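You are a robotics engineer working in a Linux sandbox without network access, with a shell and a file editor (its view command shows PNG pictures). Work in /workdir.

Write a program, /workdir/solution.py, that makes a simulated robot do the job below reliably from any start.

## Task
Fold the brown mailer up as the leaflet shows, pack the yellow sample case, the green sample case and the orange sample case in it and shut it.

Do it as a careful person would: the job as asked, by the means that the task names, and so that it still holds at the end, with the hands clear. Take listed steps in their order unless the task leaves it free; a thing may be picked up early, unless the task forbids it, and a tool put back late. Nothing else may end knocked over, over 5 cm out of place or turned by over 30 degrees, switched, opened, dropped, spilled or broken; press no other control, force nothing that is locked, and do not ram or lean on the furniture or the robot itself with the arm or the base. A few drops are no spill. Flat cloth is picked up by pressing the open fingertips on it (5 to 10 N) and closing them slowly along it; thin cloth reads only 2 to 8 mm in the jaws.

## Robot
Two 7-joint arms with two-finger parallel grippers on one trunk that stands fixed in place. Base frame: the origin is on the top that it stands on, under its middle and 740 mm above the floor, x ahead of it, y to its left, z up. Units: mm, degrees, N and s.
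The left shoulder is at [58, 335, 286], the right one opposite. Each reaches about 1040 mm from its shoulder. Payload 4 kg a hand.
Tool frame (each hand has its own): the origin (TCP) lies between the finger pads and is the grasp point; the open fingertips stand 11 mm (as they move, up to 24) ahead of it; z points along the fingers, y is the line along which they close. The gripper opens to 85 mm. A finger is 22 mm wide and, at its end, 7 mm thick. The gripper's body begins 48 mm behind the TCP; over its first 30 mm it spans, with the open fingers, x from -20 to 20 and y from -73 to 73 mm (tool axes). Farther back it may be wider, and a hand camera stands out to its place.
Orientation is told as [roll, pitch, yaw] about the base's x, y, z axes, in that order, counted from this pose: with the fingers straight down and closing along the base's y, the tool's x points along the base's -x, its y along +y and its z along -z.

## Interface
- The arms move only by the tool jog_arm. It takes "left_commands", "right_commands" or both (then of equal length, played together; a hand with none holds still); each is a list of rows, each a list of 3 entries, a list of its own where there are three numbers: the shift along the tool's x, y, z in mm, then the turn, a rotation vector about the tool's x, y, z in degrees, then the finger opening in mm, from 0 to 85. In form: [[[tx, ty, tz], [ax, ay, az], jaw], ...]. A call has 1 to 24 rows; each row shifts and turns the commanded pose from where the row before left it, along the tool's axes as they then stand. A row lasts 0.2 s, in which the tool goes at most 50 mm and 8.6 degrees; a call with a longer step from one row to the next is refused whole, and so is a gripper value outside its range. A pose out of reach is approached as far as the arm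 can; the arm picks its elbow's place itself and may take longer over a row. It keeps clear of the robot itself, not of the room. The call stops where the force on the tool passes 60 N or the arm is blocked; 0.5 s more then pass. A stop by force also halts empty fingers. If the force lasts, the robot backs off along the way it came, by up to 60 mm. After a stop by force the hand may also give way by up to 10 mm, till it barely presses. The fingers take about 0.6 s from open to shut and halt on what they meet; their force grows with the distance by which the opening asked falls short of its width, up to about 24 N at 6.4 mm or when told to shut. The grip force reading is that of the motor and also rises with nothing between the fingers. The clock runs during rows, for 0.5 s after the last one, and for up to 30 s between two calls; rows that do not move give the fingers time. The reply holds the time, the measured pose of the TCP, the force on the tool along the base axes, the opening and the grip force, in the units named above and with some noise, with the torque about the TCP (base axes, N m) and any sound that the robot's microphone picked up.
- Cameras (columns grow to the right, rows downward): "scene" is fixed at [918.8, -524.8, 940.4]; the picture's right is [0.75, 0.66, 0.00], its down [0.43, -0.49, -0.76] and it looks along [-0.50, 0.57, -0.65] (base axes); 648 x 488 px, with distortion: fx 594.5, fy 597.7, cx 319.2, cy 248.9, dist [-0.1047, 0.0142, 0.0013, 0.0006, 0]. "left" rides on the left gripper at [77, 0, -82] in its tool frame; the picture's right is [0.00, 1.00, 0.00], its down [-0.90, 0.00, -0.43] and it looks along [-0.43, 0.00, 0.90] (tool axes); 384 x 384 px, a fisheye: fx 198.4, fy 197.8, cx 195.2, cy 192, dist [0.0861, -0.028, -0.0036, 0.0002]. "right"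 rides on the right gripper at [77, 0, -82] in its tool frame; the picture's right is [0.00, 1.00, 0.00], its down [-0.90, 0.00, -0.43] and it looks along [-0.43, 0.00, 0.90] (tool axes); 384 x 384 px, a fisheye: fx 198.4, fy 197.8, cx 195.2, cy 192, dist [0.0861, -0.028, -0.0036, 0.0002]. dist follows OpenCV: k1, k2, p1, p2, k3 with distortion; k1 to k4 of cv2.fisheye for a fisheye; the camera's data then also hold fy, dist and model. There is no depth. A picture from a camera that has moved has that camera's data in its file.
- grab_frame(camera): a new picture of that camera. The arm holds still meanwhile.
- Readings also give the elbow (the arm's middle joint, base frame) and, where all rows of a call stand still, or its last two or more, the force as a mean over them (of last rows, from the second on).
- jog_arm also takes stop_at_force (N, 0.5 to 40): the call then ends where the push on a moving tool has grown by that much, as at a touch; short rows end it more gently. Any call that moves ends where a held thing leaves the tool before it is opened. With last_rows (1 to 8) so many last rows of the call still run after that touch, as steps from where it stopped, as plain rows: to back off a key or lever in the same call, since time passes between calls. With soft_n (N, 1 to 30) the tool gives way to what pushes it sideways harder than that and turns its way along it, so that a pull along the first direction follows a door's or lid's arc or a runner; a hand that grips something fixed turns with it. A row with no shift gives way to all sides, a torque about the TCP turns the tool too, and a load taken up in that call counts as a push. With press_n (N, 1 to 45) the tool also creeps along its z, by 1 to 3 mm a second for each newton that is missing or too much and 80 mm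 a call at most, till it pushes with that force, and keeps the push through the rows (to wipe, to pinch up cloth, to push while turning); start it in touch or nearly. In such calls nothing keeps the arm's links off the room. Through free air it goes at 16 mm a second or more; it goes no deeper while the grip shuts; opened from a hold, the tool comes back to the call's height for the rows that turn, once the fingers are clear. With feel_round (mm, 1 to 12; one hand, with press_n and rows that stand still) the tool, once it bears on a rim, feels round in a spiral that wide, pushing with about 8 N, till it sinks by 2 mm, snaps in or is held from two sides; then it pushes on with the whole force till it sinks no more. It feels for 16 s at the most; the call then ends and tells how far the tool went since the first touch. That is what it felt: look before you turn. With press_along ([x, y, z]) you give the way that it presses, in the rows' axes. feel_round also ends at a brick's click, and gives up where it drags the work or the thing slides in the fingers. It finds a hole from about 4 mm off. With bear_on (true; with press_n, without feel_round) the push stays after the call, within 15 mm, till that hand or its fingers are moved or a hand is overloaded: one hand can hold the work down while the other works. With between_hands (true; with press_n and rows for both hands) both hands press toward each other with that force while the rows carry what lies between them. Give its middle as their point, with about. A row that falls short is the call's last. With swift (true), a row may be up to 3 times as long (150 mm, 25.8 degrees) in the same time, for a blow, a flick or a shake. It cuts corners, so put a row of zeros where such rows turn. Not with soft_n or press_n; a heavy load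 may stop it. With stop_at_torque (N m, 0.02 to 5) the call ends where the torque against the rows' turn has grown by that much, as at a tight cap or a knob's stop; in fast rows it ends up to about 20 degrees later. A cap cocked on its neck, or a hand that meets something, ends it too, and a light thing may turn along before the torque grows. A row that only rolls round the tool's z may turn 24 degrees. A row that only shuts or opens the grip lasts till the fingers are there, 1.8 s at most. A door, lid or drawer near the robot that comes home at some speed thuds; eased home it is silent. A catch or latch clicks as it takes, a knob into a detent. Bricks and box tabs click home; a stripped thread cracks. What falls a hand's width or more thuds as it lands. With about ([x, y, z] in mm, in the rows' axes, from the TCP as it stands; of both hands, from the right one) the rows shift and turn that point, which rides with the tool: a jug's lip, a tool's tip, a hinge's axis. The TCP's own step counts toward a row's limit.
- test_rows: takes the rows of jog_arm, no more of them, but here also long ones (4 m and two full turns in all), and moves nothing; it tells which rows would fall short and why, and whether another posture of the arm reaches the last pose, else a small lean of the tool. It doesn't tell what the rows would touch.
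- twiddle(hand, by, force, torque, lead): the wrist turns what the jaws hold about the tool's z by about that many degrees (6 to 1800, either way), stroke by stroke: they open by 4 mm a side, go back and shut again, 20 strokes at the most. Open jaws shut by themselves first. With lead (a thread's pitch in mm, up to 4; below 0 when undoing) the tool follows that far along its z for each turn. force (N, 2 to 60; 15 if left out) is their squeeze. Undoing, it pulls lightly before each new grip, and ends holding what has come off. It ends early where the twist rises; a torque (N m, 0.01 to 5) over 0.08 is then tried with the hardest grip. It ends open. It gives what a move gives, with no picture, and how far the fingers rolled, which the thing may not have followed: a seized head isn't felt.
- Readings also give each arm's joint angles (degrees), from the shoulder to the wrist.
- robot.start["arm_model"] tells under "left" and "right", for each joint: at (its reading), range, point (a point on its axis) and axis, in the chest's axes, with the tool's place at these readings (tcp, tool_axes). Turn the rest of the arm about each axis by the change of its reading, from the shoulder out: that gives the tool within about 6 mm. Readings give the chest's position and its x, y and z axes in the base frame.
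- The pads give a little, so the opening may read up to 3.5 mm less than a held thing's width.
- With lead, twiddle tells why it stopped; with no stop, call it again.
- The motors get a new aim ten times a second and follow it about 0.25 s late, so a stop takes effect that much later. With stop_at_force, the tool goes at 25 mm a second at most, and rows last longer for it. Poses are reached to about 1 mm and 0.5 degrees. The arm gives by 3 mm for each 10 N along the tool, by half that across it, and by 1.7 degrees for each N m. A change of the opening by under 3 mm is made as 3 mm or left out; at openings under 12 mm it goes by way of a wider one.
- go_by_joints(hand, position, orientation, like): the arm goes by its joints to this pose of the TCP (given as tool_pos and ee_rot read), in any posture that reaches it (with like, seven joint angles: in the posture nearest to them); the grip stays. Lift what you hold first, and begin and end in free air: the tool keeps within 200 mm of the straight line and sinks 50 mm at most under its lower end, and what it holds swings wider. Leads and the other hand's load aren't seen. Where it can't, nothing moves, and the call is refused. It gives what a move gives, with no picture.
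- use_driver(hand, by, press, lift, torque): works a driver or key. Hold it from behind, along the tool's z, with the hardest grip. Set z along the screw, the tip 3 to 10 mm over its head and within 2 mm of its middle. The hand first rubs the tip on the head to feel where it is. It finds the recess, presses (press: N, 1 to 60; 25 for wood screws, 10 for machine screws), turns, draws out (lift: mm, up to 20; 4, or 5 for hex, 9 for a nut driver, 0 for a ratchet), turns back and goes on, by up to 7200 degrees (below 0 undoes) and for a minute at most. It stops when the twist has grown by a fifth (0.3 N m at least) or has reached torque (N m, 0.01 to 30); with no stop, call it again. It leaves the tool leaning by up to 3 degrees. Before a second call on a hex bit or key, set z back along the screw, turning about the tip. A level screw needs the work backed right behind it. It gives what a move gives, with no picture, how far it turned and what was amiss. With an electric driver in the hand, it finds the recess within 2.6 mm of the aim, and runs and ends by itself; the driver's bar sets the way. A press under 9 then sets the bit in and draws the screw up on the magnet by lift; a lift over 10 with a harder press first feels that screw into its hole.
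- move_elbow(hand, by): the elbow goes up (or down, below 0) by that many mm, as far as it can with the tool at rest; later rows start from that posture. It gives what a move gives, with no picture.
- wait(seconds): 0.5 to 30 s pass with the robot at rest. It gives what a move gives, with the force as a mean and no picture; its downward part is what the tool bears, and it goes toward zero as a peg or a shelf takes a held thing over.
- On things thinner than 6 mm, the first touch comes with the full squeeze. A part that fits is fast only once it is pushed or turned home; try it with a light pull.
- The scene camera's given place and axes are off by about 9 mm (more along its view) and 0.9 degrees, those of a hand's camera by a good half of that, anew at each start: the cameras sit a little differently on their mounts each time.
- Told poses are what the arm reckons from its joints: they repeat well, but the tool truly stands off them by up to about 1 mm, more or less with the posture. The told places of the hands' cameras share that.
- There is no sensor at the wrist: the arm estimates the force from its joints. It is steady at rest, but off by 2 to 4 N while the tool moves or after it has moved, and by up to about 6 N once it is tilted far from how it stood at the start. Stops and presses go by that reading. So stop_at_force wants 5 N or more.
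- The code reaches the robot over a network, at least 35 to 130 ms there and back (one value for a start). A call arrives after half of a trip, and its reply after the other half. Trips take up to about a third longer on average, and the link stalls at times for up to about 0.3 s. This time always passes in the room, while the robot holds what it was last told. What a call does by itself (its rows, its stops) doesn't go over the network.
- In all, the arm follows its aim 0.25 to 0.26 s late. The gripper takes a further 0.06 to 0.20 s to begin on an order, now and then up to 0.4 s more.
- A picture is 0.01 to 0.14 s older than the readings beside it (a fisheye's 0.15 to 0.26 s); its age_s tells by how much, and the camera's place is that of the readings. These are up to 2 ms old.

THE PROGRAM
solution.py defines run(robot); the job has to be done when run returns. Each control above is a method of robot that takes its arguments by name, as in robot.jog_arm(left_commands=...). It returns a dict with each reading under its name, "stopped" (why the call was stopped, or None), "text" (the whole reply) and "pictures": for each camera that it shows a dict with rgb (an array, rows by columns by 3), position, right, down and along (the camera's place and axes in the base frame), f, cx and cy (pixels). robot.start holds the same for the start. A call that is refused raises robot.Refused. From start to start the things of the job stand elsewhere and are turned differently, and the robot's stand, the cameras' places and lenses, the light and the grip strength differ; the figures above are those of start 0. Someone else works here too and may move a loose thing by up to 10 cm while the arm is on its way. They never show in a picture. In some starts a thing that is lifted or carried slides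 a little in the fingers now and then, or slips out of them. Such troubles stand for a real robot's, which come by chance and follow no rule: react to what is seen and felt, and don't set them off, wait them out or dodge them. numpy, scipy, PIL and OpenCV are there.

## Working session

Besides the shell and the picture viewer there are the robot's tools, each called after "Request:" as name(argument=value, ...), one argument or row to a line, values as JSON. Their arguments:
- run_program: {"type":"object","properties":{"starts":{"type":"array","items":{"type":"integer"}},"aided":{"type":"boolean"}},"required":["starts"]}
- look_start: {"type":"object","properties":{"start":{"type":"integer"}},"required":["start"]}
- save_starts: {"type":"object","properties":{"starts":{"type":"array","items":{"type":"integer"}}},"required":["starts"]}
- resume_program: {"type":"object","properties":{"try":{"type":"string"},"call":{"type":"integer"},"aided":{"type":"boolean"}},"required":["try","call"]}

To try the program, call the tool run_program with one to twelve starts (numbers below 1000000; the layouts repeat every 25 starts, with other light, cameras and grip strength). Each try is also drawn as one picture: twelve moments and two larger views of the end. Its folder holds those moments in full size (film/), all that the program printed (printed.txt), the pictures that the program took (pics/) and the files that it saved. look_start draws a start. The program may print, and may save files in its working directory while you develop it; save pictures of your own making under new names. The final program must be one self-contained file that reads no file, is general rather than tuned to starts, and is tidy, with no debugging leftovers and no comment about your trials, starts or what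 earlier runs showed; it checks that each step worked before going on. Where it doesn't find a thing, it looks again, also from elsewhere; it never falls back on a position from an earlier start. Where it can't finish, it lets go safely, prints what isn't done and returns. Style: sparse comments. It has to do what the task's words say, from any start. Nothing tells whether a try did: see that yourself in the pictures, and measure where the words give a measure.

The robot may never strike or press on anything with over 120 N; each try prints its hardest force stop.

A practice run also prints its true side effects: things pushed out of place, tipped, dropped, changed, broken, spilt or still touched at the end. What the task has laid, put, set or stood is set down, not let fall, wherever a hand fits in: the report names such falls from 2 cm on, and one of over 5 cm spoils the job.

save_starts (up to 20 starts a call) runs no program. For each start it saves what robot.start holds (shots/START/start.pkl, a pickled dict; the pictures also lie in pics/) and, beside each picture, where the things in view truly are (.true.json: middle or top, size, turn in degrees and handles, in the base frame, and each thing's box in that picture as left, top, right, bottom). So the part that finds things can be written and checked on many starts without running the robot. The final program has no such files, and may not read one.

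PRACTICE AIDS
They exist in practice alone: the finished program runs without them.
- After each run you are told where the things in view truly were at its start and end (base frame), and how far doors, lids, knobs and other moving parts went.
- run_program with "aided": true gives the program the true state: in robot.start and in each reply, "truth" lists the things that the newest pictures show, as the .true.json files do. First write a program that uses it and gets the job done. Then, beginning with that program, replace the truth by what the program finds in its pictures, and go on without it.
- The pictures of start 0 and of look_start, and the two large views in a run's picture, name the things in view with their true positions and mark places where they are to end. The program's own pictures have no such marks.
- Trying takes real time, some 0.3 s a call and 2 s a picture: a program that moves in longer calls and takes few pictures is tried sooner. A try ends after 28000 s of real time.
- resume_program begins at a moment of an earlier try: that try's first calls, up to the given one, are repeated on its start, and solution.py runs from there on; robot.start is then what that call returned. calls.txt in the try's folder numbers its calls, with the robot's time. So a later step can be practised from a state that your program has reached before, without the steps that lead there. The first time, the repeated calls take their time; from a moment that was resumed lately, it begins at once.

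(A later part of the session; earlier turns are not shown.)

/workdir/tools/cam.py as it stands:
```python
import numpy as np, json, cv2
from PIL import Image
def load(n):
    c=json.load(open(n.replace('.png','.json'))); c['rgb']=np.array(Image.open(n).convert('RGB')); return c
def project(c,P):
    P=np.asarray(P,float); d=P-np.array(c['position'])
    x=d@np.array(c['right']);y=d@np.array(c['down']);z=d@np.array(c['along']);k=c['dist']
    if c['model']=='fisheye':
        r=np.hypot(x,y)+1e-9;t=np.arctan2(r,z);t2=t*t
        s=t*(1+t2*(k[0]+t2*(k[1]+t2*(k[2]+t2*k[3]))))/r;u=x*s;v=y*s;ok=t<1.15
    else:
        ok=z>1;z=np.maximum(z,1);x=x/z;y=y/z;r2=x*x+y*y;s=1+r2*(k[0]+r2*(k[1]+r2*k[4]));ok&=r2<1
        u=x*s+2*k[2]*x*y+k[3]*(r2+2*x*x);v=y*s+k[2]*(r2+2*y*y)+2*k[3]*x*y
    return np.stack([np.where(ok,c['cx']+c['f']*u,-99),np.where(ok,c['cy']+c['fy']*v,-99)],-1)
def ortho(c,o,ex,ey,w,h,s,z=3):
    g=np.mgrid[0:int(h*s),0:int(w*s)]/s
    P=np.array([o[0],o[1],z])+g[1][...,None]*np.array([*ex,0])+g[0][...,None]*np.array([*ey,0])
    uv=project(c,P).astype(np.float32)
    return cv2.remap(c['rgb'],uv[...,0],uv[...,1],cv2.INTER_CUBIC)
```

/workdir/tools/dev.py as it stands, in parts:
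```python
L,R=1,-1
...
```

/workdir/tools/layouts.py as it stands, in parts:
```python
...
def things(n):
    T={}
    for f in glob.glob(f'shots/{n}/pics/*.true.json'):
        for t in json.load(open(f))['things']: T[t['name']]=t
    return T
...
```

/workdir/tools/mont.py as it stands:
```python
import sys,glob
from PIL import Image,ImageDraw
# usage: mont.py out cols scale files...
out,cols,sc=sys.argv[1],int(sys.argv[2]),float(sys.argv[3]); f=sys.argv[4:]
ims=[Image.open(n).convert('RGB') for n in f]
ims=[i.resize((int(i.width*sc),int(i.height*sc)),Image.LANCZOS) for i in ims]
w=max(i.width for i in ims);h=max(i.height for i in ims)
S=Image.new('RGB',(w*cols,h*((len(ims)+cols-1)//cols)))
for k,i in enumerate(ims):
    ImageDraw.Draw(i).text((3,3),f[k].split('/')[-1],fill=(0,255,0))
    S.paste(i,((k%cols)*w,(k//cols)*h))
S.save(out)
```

View /workdir/view/a.png

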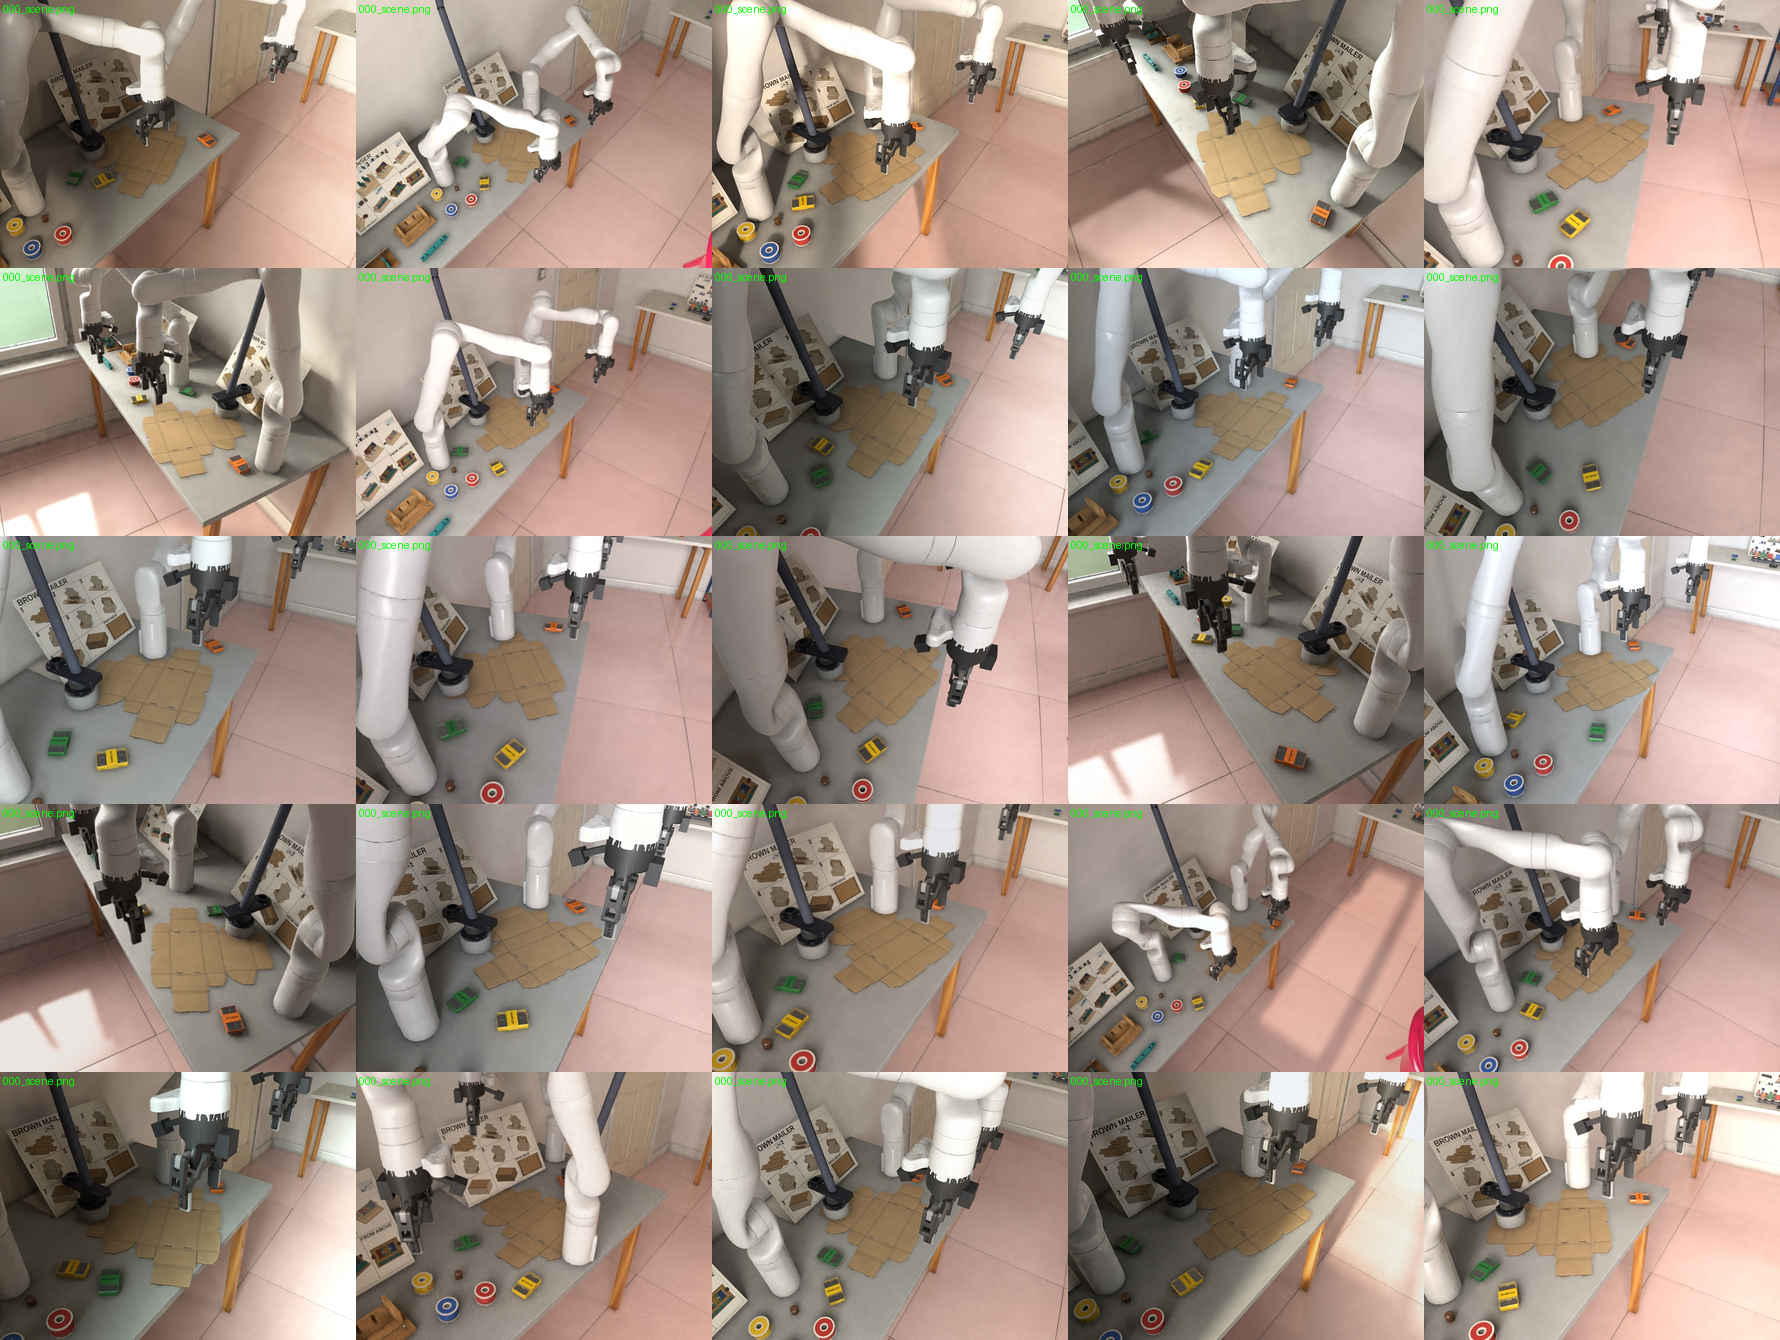

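```bash
cd /workdir; ls runs/03[0-9]*/pics/*.png runs/04*/pics/*.png | grep -v scene | tr '\n' ' '; python3 tools/mont.py view/a.png 4 1.1 runs/044_start7/pics/*right.png runs/044_start7/pics/*left.png runs/043_start7/pics/*right.png runs/043_start7/pics/*left.png shots/0/pics/000_right.png shots/21/pics/000_right.png shots/21/pics/000_left.png
```

```text
runs/030_start7/pics/019_right.png runs/030_start7/pics/038_left.png runs/030_start7/pics/051_left.png runs/030_start7/pics/067_right.png runs/031_start7/pics/069_right.png runs/032_start7/pics/091_right.png runs/032_start7/pics/112_left.png runs/033_start7/pics/126_left.png runs/033_start7/pics/131_left.png runs/033_start7/pics/132_right.png runs/034_start7/pics/136_right.png runs/034_start7/pics/138_right.png runs/035_start7/pics/075_right.png runs/037_start7/pics/128_left.png runs/037_start7/pics/134_right.png runs/038_start7/pics/140_right.png runs/038_start7/pics/142_right.png runs/039_start7/pics/166_left.png runs/039_start7/pics/169_right.png runs/041_start7/pics/209_right.png runs/041_start7/pics/217_right.png runs/041_start7/pics/226_right.png runs/041_start7/pics/227_left.png runs/042_start7/pics/210_right.png runs/043_start7/pics/211_right.png runs/043_start7/pics/224_right.png runs/043_start7/pics/235_right.png runs/043_start7/pics/236_left.png runs/044_start7/pics/236_right.png runs/044_start7/pics/237_left.png 
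```

View /workdir/view/a.png

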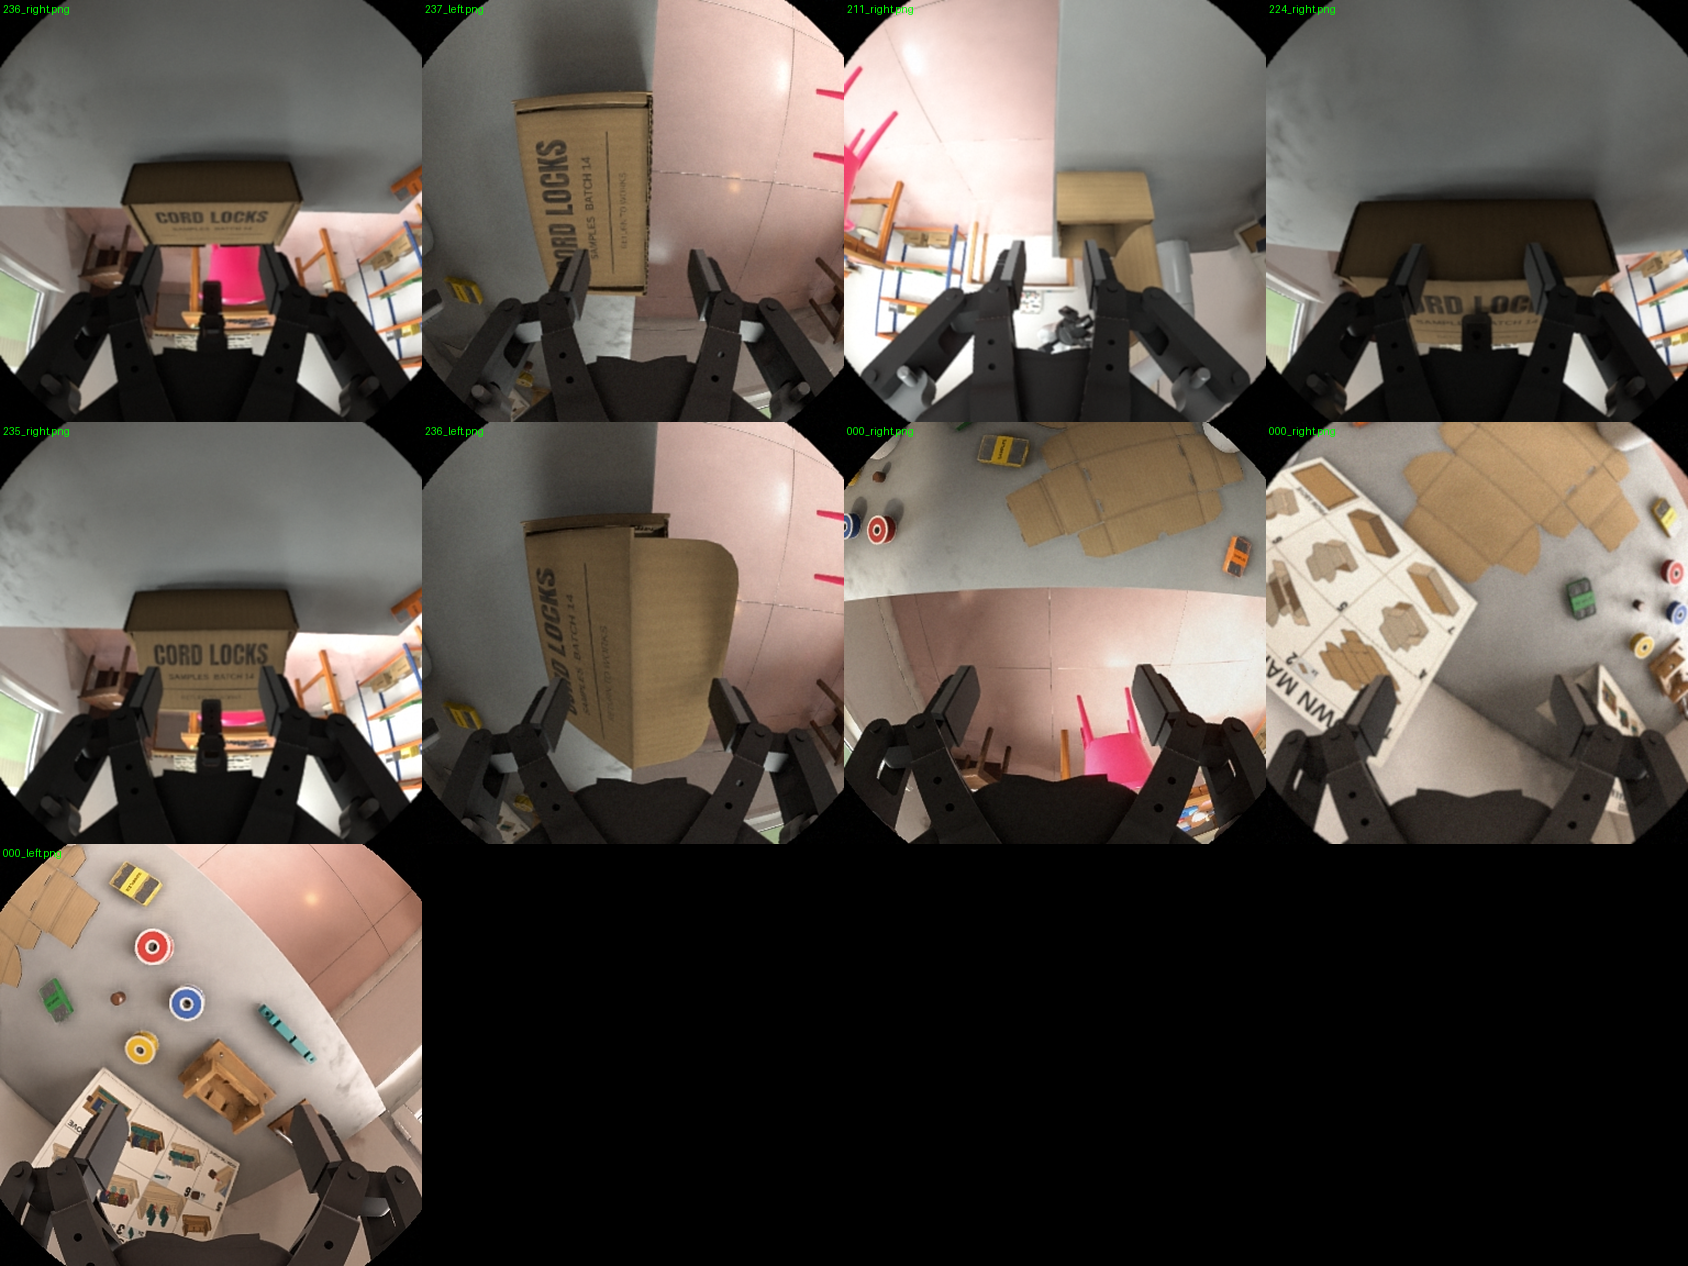

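```bash
cd /workdir; cat > /tmp/t.py <<'E'
import sys,pickle; sys.path.insert(0,'tools')
from layouts import *
for n in range(25):
    s=pickle.load(open(f'shots/{n}/start.pkl','rb'))
    print(n,np.round(s['left_tool_pos']),np.round(s['right_tool_pos']),np.round(s['left_joint angles'])[[0,2,6]],np.round(s['right_joint angles'])[[0,2,6]],np.round(s['pictures']['scene']['position']))
print(s.keys()); print({k:v for k,v in s['pictures']['left'].items() if k!='rgb'})
for k,v in things(21).items():
    if not k.startswith('brown mailer '): print(k,v.get('centre',v.get('top')),v.get('size'),v.get('yaw'))
print(s['arm_model']['right'])
E
python3 /tmp/t.py; python3 - <<'E'
import sys; sys.path.insert(0,'/workdir/tools')
from cam import *
ims=[]
for n in (21,):
  for c in ('scene','left','right'):
    im=ortho(load(f'/workdir/shots/{n}/pics/000_{c}.png'),(900,1000),(0,-1),(-1,0),1500,1300,.4,0).copy()
    for x in range(-400,901,100):
        for y in range(-500,1001,100): cv2.circle(im,(int((1000-y)*.4),int((900-x)*.4)),3 if (x,y)==(0,0) else 1,(0,0,255),-1)
    ims.append(im)
Image.fromarray(np.hstack(ims)).save('/workdir/view/a.png')
E
```

```text
0 [473. 624. 288.] [376.  10. 305.] [ -20.   26. -134.] [ 48.   1. 133.] [ 919. -525.  940.]
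1 [517. 295. 284.] [535. -94. 269.] [-31. -60. 151.] [ 10. -30. 141.] [ 998. -682. 1399.]
2 [486. 397. 258.] [ 448. -105.  255.] [  36.   72. -139.] [  9. -31. 138.] [ 835. -700.  837.]
3 [367.  86. 339.] [ 476. -261.  335.] [ 24. -19. 138.] [-34. -74. 142.] [574. 478. 819.]
4 [395. 442. 290.] [458. -43. 244.] [  12.   35. -155.] [ 25. -17. 137.] [ 422. -615.  612.]
5 [432. 159. 321.] [ 473. -269.  271.] [ -2. -37. 145.] [-38. -82. 133.] [766. 897. 838.]
6 [495. 397. 246.] [450. -93. 310.] [  35.   70. -139.] [ 17. -21. 142.] [ 986. -927. 1185.]
7 [530. 413. 244.] [376. -14. 320.] [  25.   60. -143.] [ 45.   0. 135.] [ 572. -457.  770.]
8 [454. 300. 319.] [373. -50. 298.] [-46. -91. 135.] [ 34. -10. 136.] [ 841. -760.  798.]
9 [408. 359. 317.] [376. -14. 334.] [116.  72. 134.] [ 45.   0. 135.] [ 407. -459.  838.]
10 [474. 536. 313.] [375.  34. 319.] [  -0.   41. -139.] [ 51.   4. 132.] [ 593. -527.  651.]
11 [416. 478. 285.] [375.  24. 288.] [  -1.   27. -150.] [ 49.   1. 132.] [ 422. -586.  670.]
12 [429. 167. 292.] [ 421. -186.  315.] [ -3. -35. 146.] [-14. -47. 145.] [ 377. -553.  772.]
13 [441. 131. 301.] [ 527. -362.  245.] [ -0. -40. 139.] [  31.   57. -151.] [634. 650. 656.]
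14 [455. 480. 282.] [376.  23. 324.] [   8.   39. -146.] [ 50.   4. 133.] [ 720. -804.  799.]
15 [444. 118. 298.] [ 430. -165.  318.] [  4. -36. 139.] [ -9. -45. 143.] [582. 597. 740.]
16 [466. 280. 295.] [ 436. -146.  323.] [-36. -64. 149.] [ -2. -40. 142.] [ 503. -610.  620.]
17 [401. 520. 300.] [375.  32. 258.] [  -6.   29. -144.] [ 47.  -3. 130.] [ 616. -546.  638.]
18 [436. 147. 276.] [ 464. -284.  334.] [ -2. -39. 141.] [-41. -80. 142.] [1002. -838. 1417.]
19 [434. 152. 266.] [ 409. -209.  340.] [ -3. -39. 141.] [-33. -72. 140.] [ 778. -662.  973.]
20 [448. 307. 310.] [450. -97. 295.] [-48. -91. 136.] [  9. -33. 138.] [ 683. -497.  578.]
21 [422. 576. 302.] [370.  68. 309.] [ -17.   25. -138.] [ 53.   2. 129.] [ 245. 1052.  681.]
22 [425. 174. 262.] [ 438. -142.  318.] [ -9. -42. 143.] [ -2. -41. 141.] [ 534. -512.  728.]
23 [434. 481. 260.] [377.  10. 325.] [   5.   35. -147.] [ 47.   0. 133.] [ 647. -439.  683.]
24 [483. 250. 284.] [ 448. -103.  321.] [-28. -62. 144.] [ 15. -23. 142.] [ 688. -596.  620.]
dict_keys(['stopped', 'text', 'time', 'left_tool_pos', 'left_ee_rot', 'left_contact_force', 'left_torque', 'left_finger_gap', 'left_grip_force', 'left_joint angles', 'left_elbow', 'right_tool_pos', 'right_ee_rot', 'right_contact_force', 'right_torque', 'right_finger_gap', 'right_grip_force', 'right_joint angles', 'right_elbow', 'chest position', 'chest axes', 'pictures', 'arm_model'])
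{'position': array([406.9, 249.5, 365.3]), 'right': array([ 8.0e-04,  1.0e+00, -1.4e-03]), 'down': array([ 9.019e-01, -2.000e-04,  4.318e-01]), 'along': array([ 0.4318, -0.0016, -0.9019]), 'f': 198.4, 'cx': 195.2, 'cy': 192.0, 'fy': 197.8, 'dist': array([ 0.0861, -0.028 , -0.0036,  0.0002]), 'model': 'fisheye', 'age_s': 0.207}
brown mailer [124.0, 181.0, 2.0] [196.0, 108.0, 3.0] -131.0
yellow sample case [218.0, 453.0, 9.0] [76.0, 46.0, 17.0] -129.0
green sample case [404.0, 270.0, 9.0] [76.0, 46.0, 17.0] -157.0
orange sample case [40.0, -111.0, 9.0] [76.0, 46.0, 17.0] -82.0
blue cord reel [421.0, 534.0, 15.0] [56.0, 56.0, 30.0] -135.0
leaflet [329.0, -143.0, 133.0] [420.0, 193.0, 265.0] -136.0
red cord reel [329.0, 484.0, 15.0] [56.0, 56.0, 30.0] -135.0
cord comb [481.0, 714.0, 15.0] [148.0, 16.0, 30.0] -132.0
yellow cord reel [502.0, 445.0, 15.0] [56.0, 56.0, 30.0] -135.0
dispenser base [590.0, 606.0, 31.0] [170.0, 113.0, 62.0] -135.0
rod knob [410.0, 410.0, 11.0] [22.0, 22.0, 22.0] 45.0
{'at': [14.55, 21.17, -23.19, 79.52, 8.32, 81.02, 142.34], 'range': [[-175.0, 175.0], [-126.0, 126.0], [-175.0, 175.0], [2.0, 145.0], [-175.0, 175.0], [-117.0, 117.0], [-175.0, 175.0]], 'point': [[60.0, -330.0, -128.3], [61.4, -335.2, 0.0], [136.5, -322.3, 196.2], [206.3, -298.1, 393.3], [365.6, -167.3, 361.5], [448.3, -103.3, 344.9], [448.2, -103.3, 177.4]], 'axis': [[0.0, 0.0, 1.0], [-0.2513, 0.9679, 0.0], [-0.3496, -0.0908, -0.9325], [-0.5864, 0.7974, 0.1422], [-0.7821, -0.6031, 0.1569], [-0.6108, 0.7918, -0.0007], [0.0002, 0.001, 1.0]], 'slides': [False, False, False, False, False, False, False], 'tcp': [448.1, -103.5, 35.4], 'tool_axes': [[-1.0, 0.0002, 0.0002], [0.0002, 1.0, -0.001], [-0.0002, -0.001, -1.0]]}
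```

View /workdir/view/a.png

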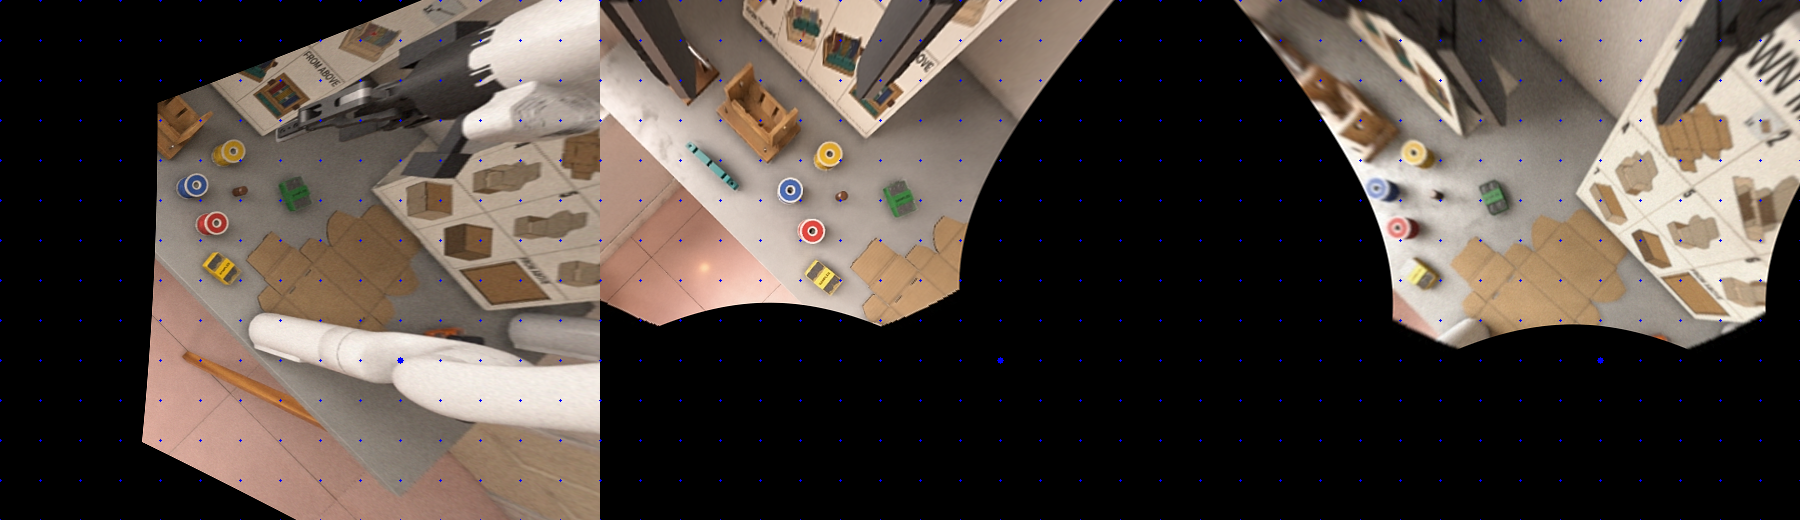

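Request:
save_starts(
  starts=[25,26,27,28,29,30,31,32,33,34,35,36,37,38,39,40,41,42,43,44],
)

```text
shots/25: start.pkl, pics/000_scene.true.json, pics/000_right.true.json, pics/000_left.true.json
shots/26: start.pkl, pics/000_scene.true.json, pics/000_right.true.json, pics/000_left.true.json
shots/27: start.pkl, pics/000_scene.true.json, pics/000_right.true.json, pics/000_left.true.json
shots/28: start.pkl, pics/000_scene.true.json, pics/000_right.true.json, pics/000_left.true.json
shots/29: start.pkl, pics/000_scene.true.json, pics/000_right.true.json, pics/000_left.true.json
shots/30: start.pkl, pics/000_scene.true.json, pics/000_right.true.json, pics/000_left.true.json
shots/31: start.pkl, pics/000_scene.true.json, pics/000_right.true.json, pics/000_left.true.json
shots/32: start.pkl, pics/000_scene.true.json, pics/000_right.true.json, pics/000_left.true.json
shots/33: start.pkl, pics/000_scene.true.json, pics/000_right.true.json, pics/000_left.true.json
shots/34: start.pkl, pics/000_scene.true.json, pics/000_right.true.json, pics/000_left.true.json
shots/35: start.pkl, pics/000_scene.true.json, pics/000_right.true.json, pics/000_left.true.json
shots/36: start.pkl, pics/000_scene.true.json, pics/000_right.true.json, pics/000_left.true.json
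shots/37: start.pkl, pics/000_scene.true.json, pics/000_right.true.json, pics/000_left.true.json
shots/38: start.pkl, pics/000_scene.true.json, pics/000_right.true.json, pics/000_left.true.json
shots/39: start.pkl, pics/000_scene.true.json, pics/000_right.true.json, pics/000_left.true.json
shots/40: start.pkl, pics/000_scene.true.json, pics/000_right.true.json, pics/000_left.true.json
shots/41: start.pkl, pics/000_scene.true.json, pics/000_right.true.json, pics/000_left.true.json
shots/42: start.pkl, pics/000_scene.true.json, pics/000_right.true.json, pics/000_left.true.json
shots/43: start.pkl, pics/000_scene.true.json, pics/000_right.true.json, pics/000_left.true.json
shots/44: start.pkl, pics/000_scene.true.json, pics/000_right.true.json, pics/000_left.true.json
```

```bash
cd /workdir; cat > /tmp/t.py <<'E'
import sys,pickle; sys.path.insert(0,'tools')
from layouts import *
from cam import *
def place(t,pts,z):
    a=np.radians(t['yaw']); R=np.array([[np.cos(a),-np.sin(a)],[np.sin(a),np.cos(a)]]); p=np.array(t['centre'][:2])+np.array(pts)@R.T
    return np.c_[p,np.full(len(p),z)]
def col(c,P):
    uv=project(c,P); ok=(uv[:,0]>2)&(uv[:,0]<381)&(uv[:,1]>2)&(uv[:,1]<215)&(np.hypot(*(uv-192).T)<200)
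    if ok.sum()<3: return None
    u=uv[ok].round().astype(int); return np.median(c['rgb'][u[:,1],u[:,0]],0)
rows=[]
for n in range(45):
    if n%25==21: continue
    T=things(n)
    for cn in('left','right'):
        c=load(f'shots/{n}/pics/000_{cn}.png'); g=lambda a,b,s:[(x,y) for x in np.arange(-a,a+1,s) for y in np.arange(-b,b+1,s)]
        t=col(c,np.array([(x,y,0) for x in range(200,390,20) for y in list(range(-300,-150,20))+list(range(350,500,20))]))
        o={'card':col(c,place(T['brown mailer'],g(90,100,10),3)),'floor':col(c,np.array([(x,y,0) for x in range(420,480,10) for y in range(-300,600,20)]))}
        for k in('yellow','green','orange'): o[k]=col(c,place(T[k+' sample case'],[(x,y) for x in(-8,8) for y in range(-16,17,4)],17))
        ch=lambda v:np.array([np.log((v[0]+4)/(v[1]+4)),np.log((v[1]+4)/(v[2]+4)),np.log(v[1]+4)])
        rows.append(('table',*ch(t)))
        for k,v in o.items():
            if v is not None: rows.append((k,*(ch(v)-ch(t))))
for k in('table','card','floor','yellow','green','orange'):
    a=np.array([r[1:] for r in rows if r[0]==k]); print(k,len(a),*[np.round(np.percentile(a[:,i],[0,10,50,90,100]),2) for i in range(3)])
E
python3 /tmp/t.py; python3 tools/mont.py view/a.png 6 .8 $(for n in $(seq 25 42); do echo shots/$n/pics/000_right.png; done)
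```

```text
table 88 [-0.04  0.    0.04  0.1   0.22] [0.   0.02 0.06 0.11 0.14] [4.63 4.97 5.16 5.31 5.48]
card 82 [0.   0.1  0.15 0.16 0.18] [0.2  0.23 0.25 0.27 0.28] [-0.29 -0.23 -0.1  -0.    0.15]
floor 88 [-0.11  0.01  0.1   0.16  0.18] [-0.08 -0.02  0.01  0.02  0.04] [-0.17  0.02  0.2   0.33  0.67]
yellow 38 [-0.11 -0.    0.1   0.18  0.23] [0.26 0.42 0.78 1.11 1.44] [-0.78 -0.41  0.1   0.23  0.26]
green 7 [-0.8  -0.75 -0.59 -0.41 -0.32] [0.27 0.32 0.38 0.58 0.58] [-0.93 -0.69 -0.21 -0.12 -0.1 ]
orange 35 [0.26 0.43 0.52 0.64 0.67] [0.13 0.33 0.81 0.96 1.12] [-0.83 -0.63 -0.36 -0.27 -0.13]
```

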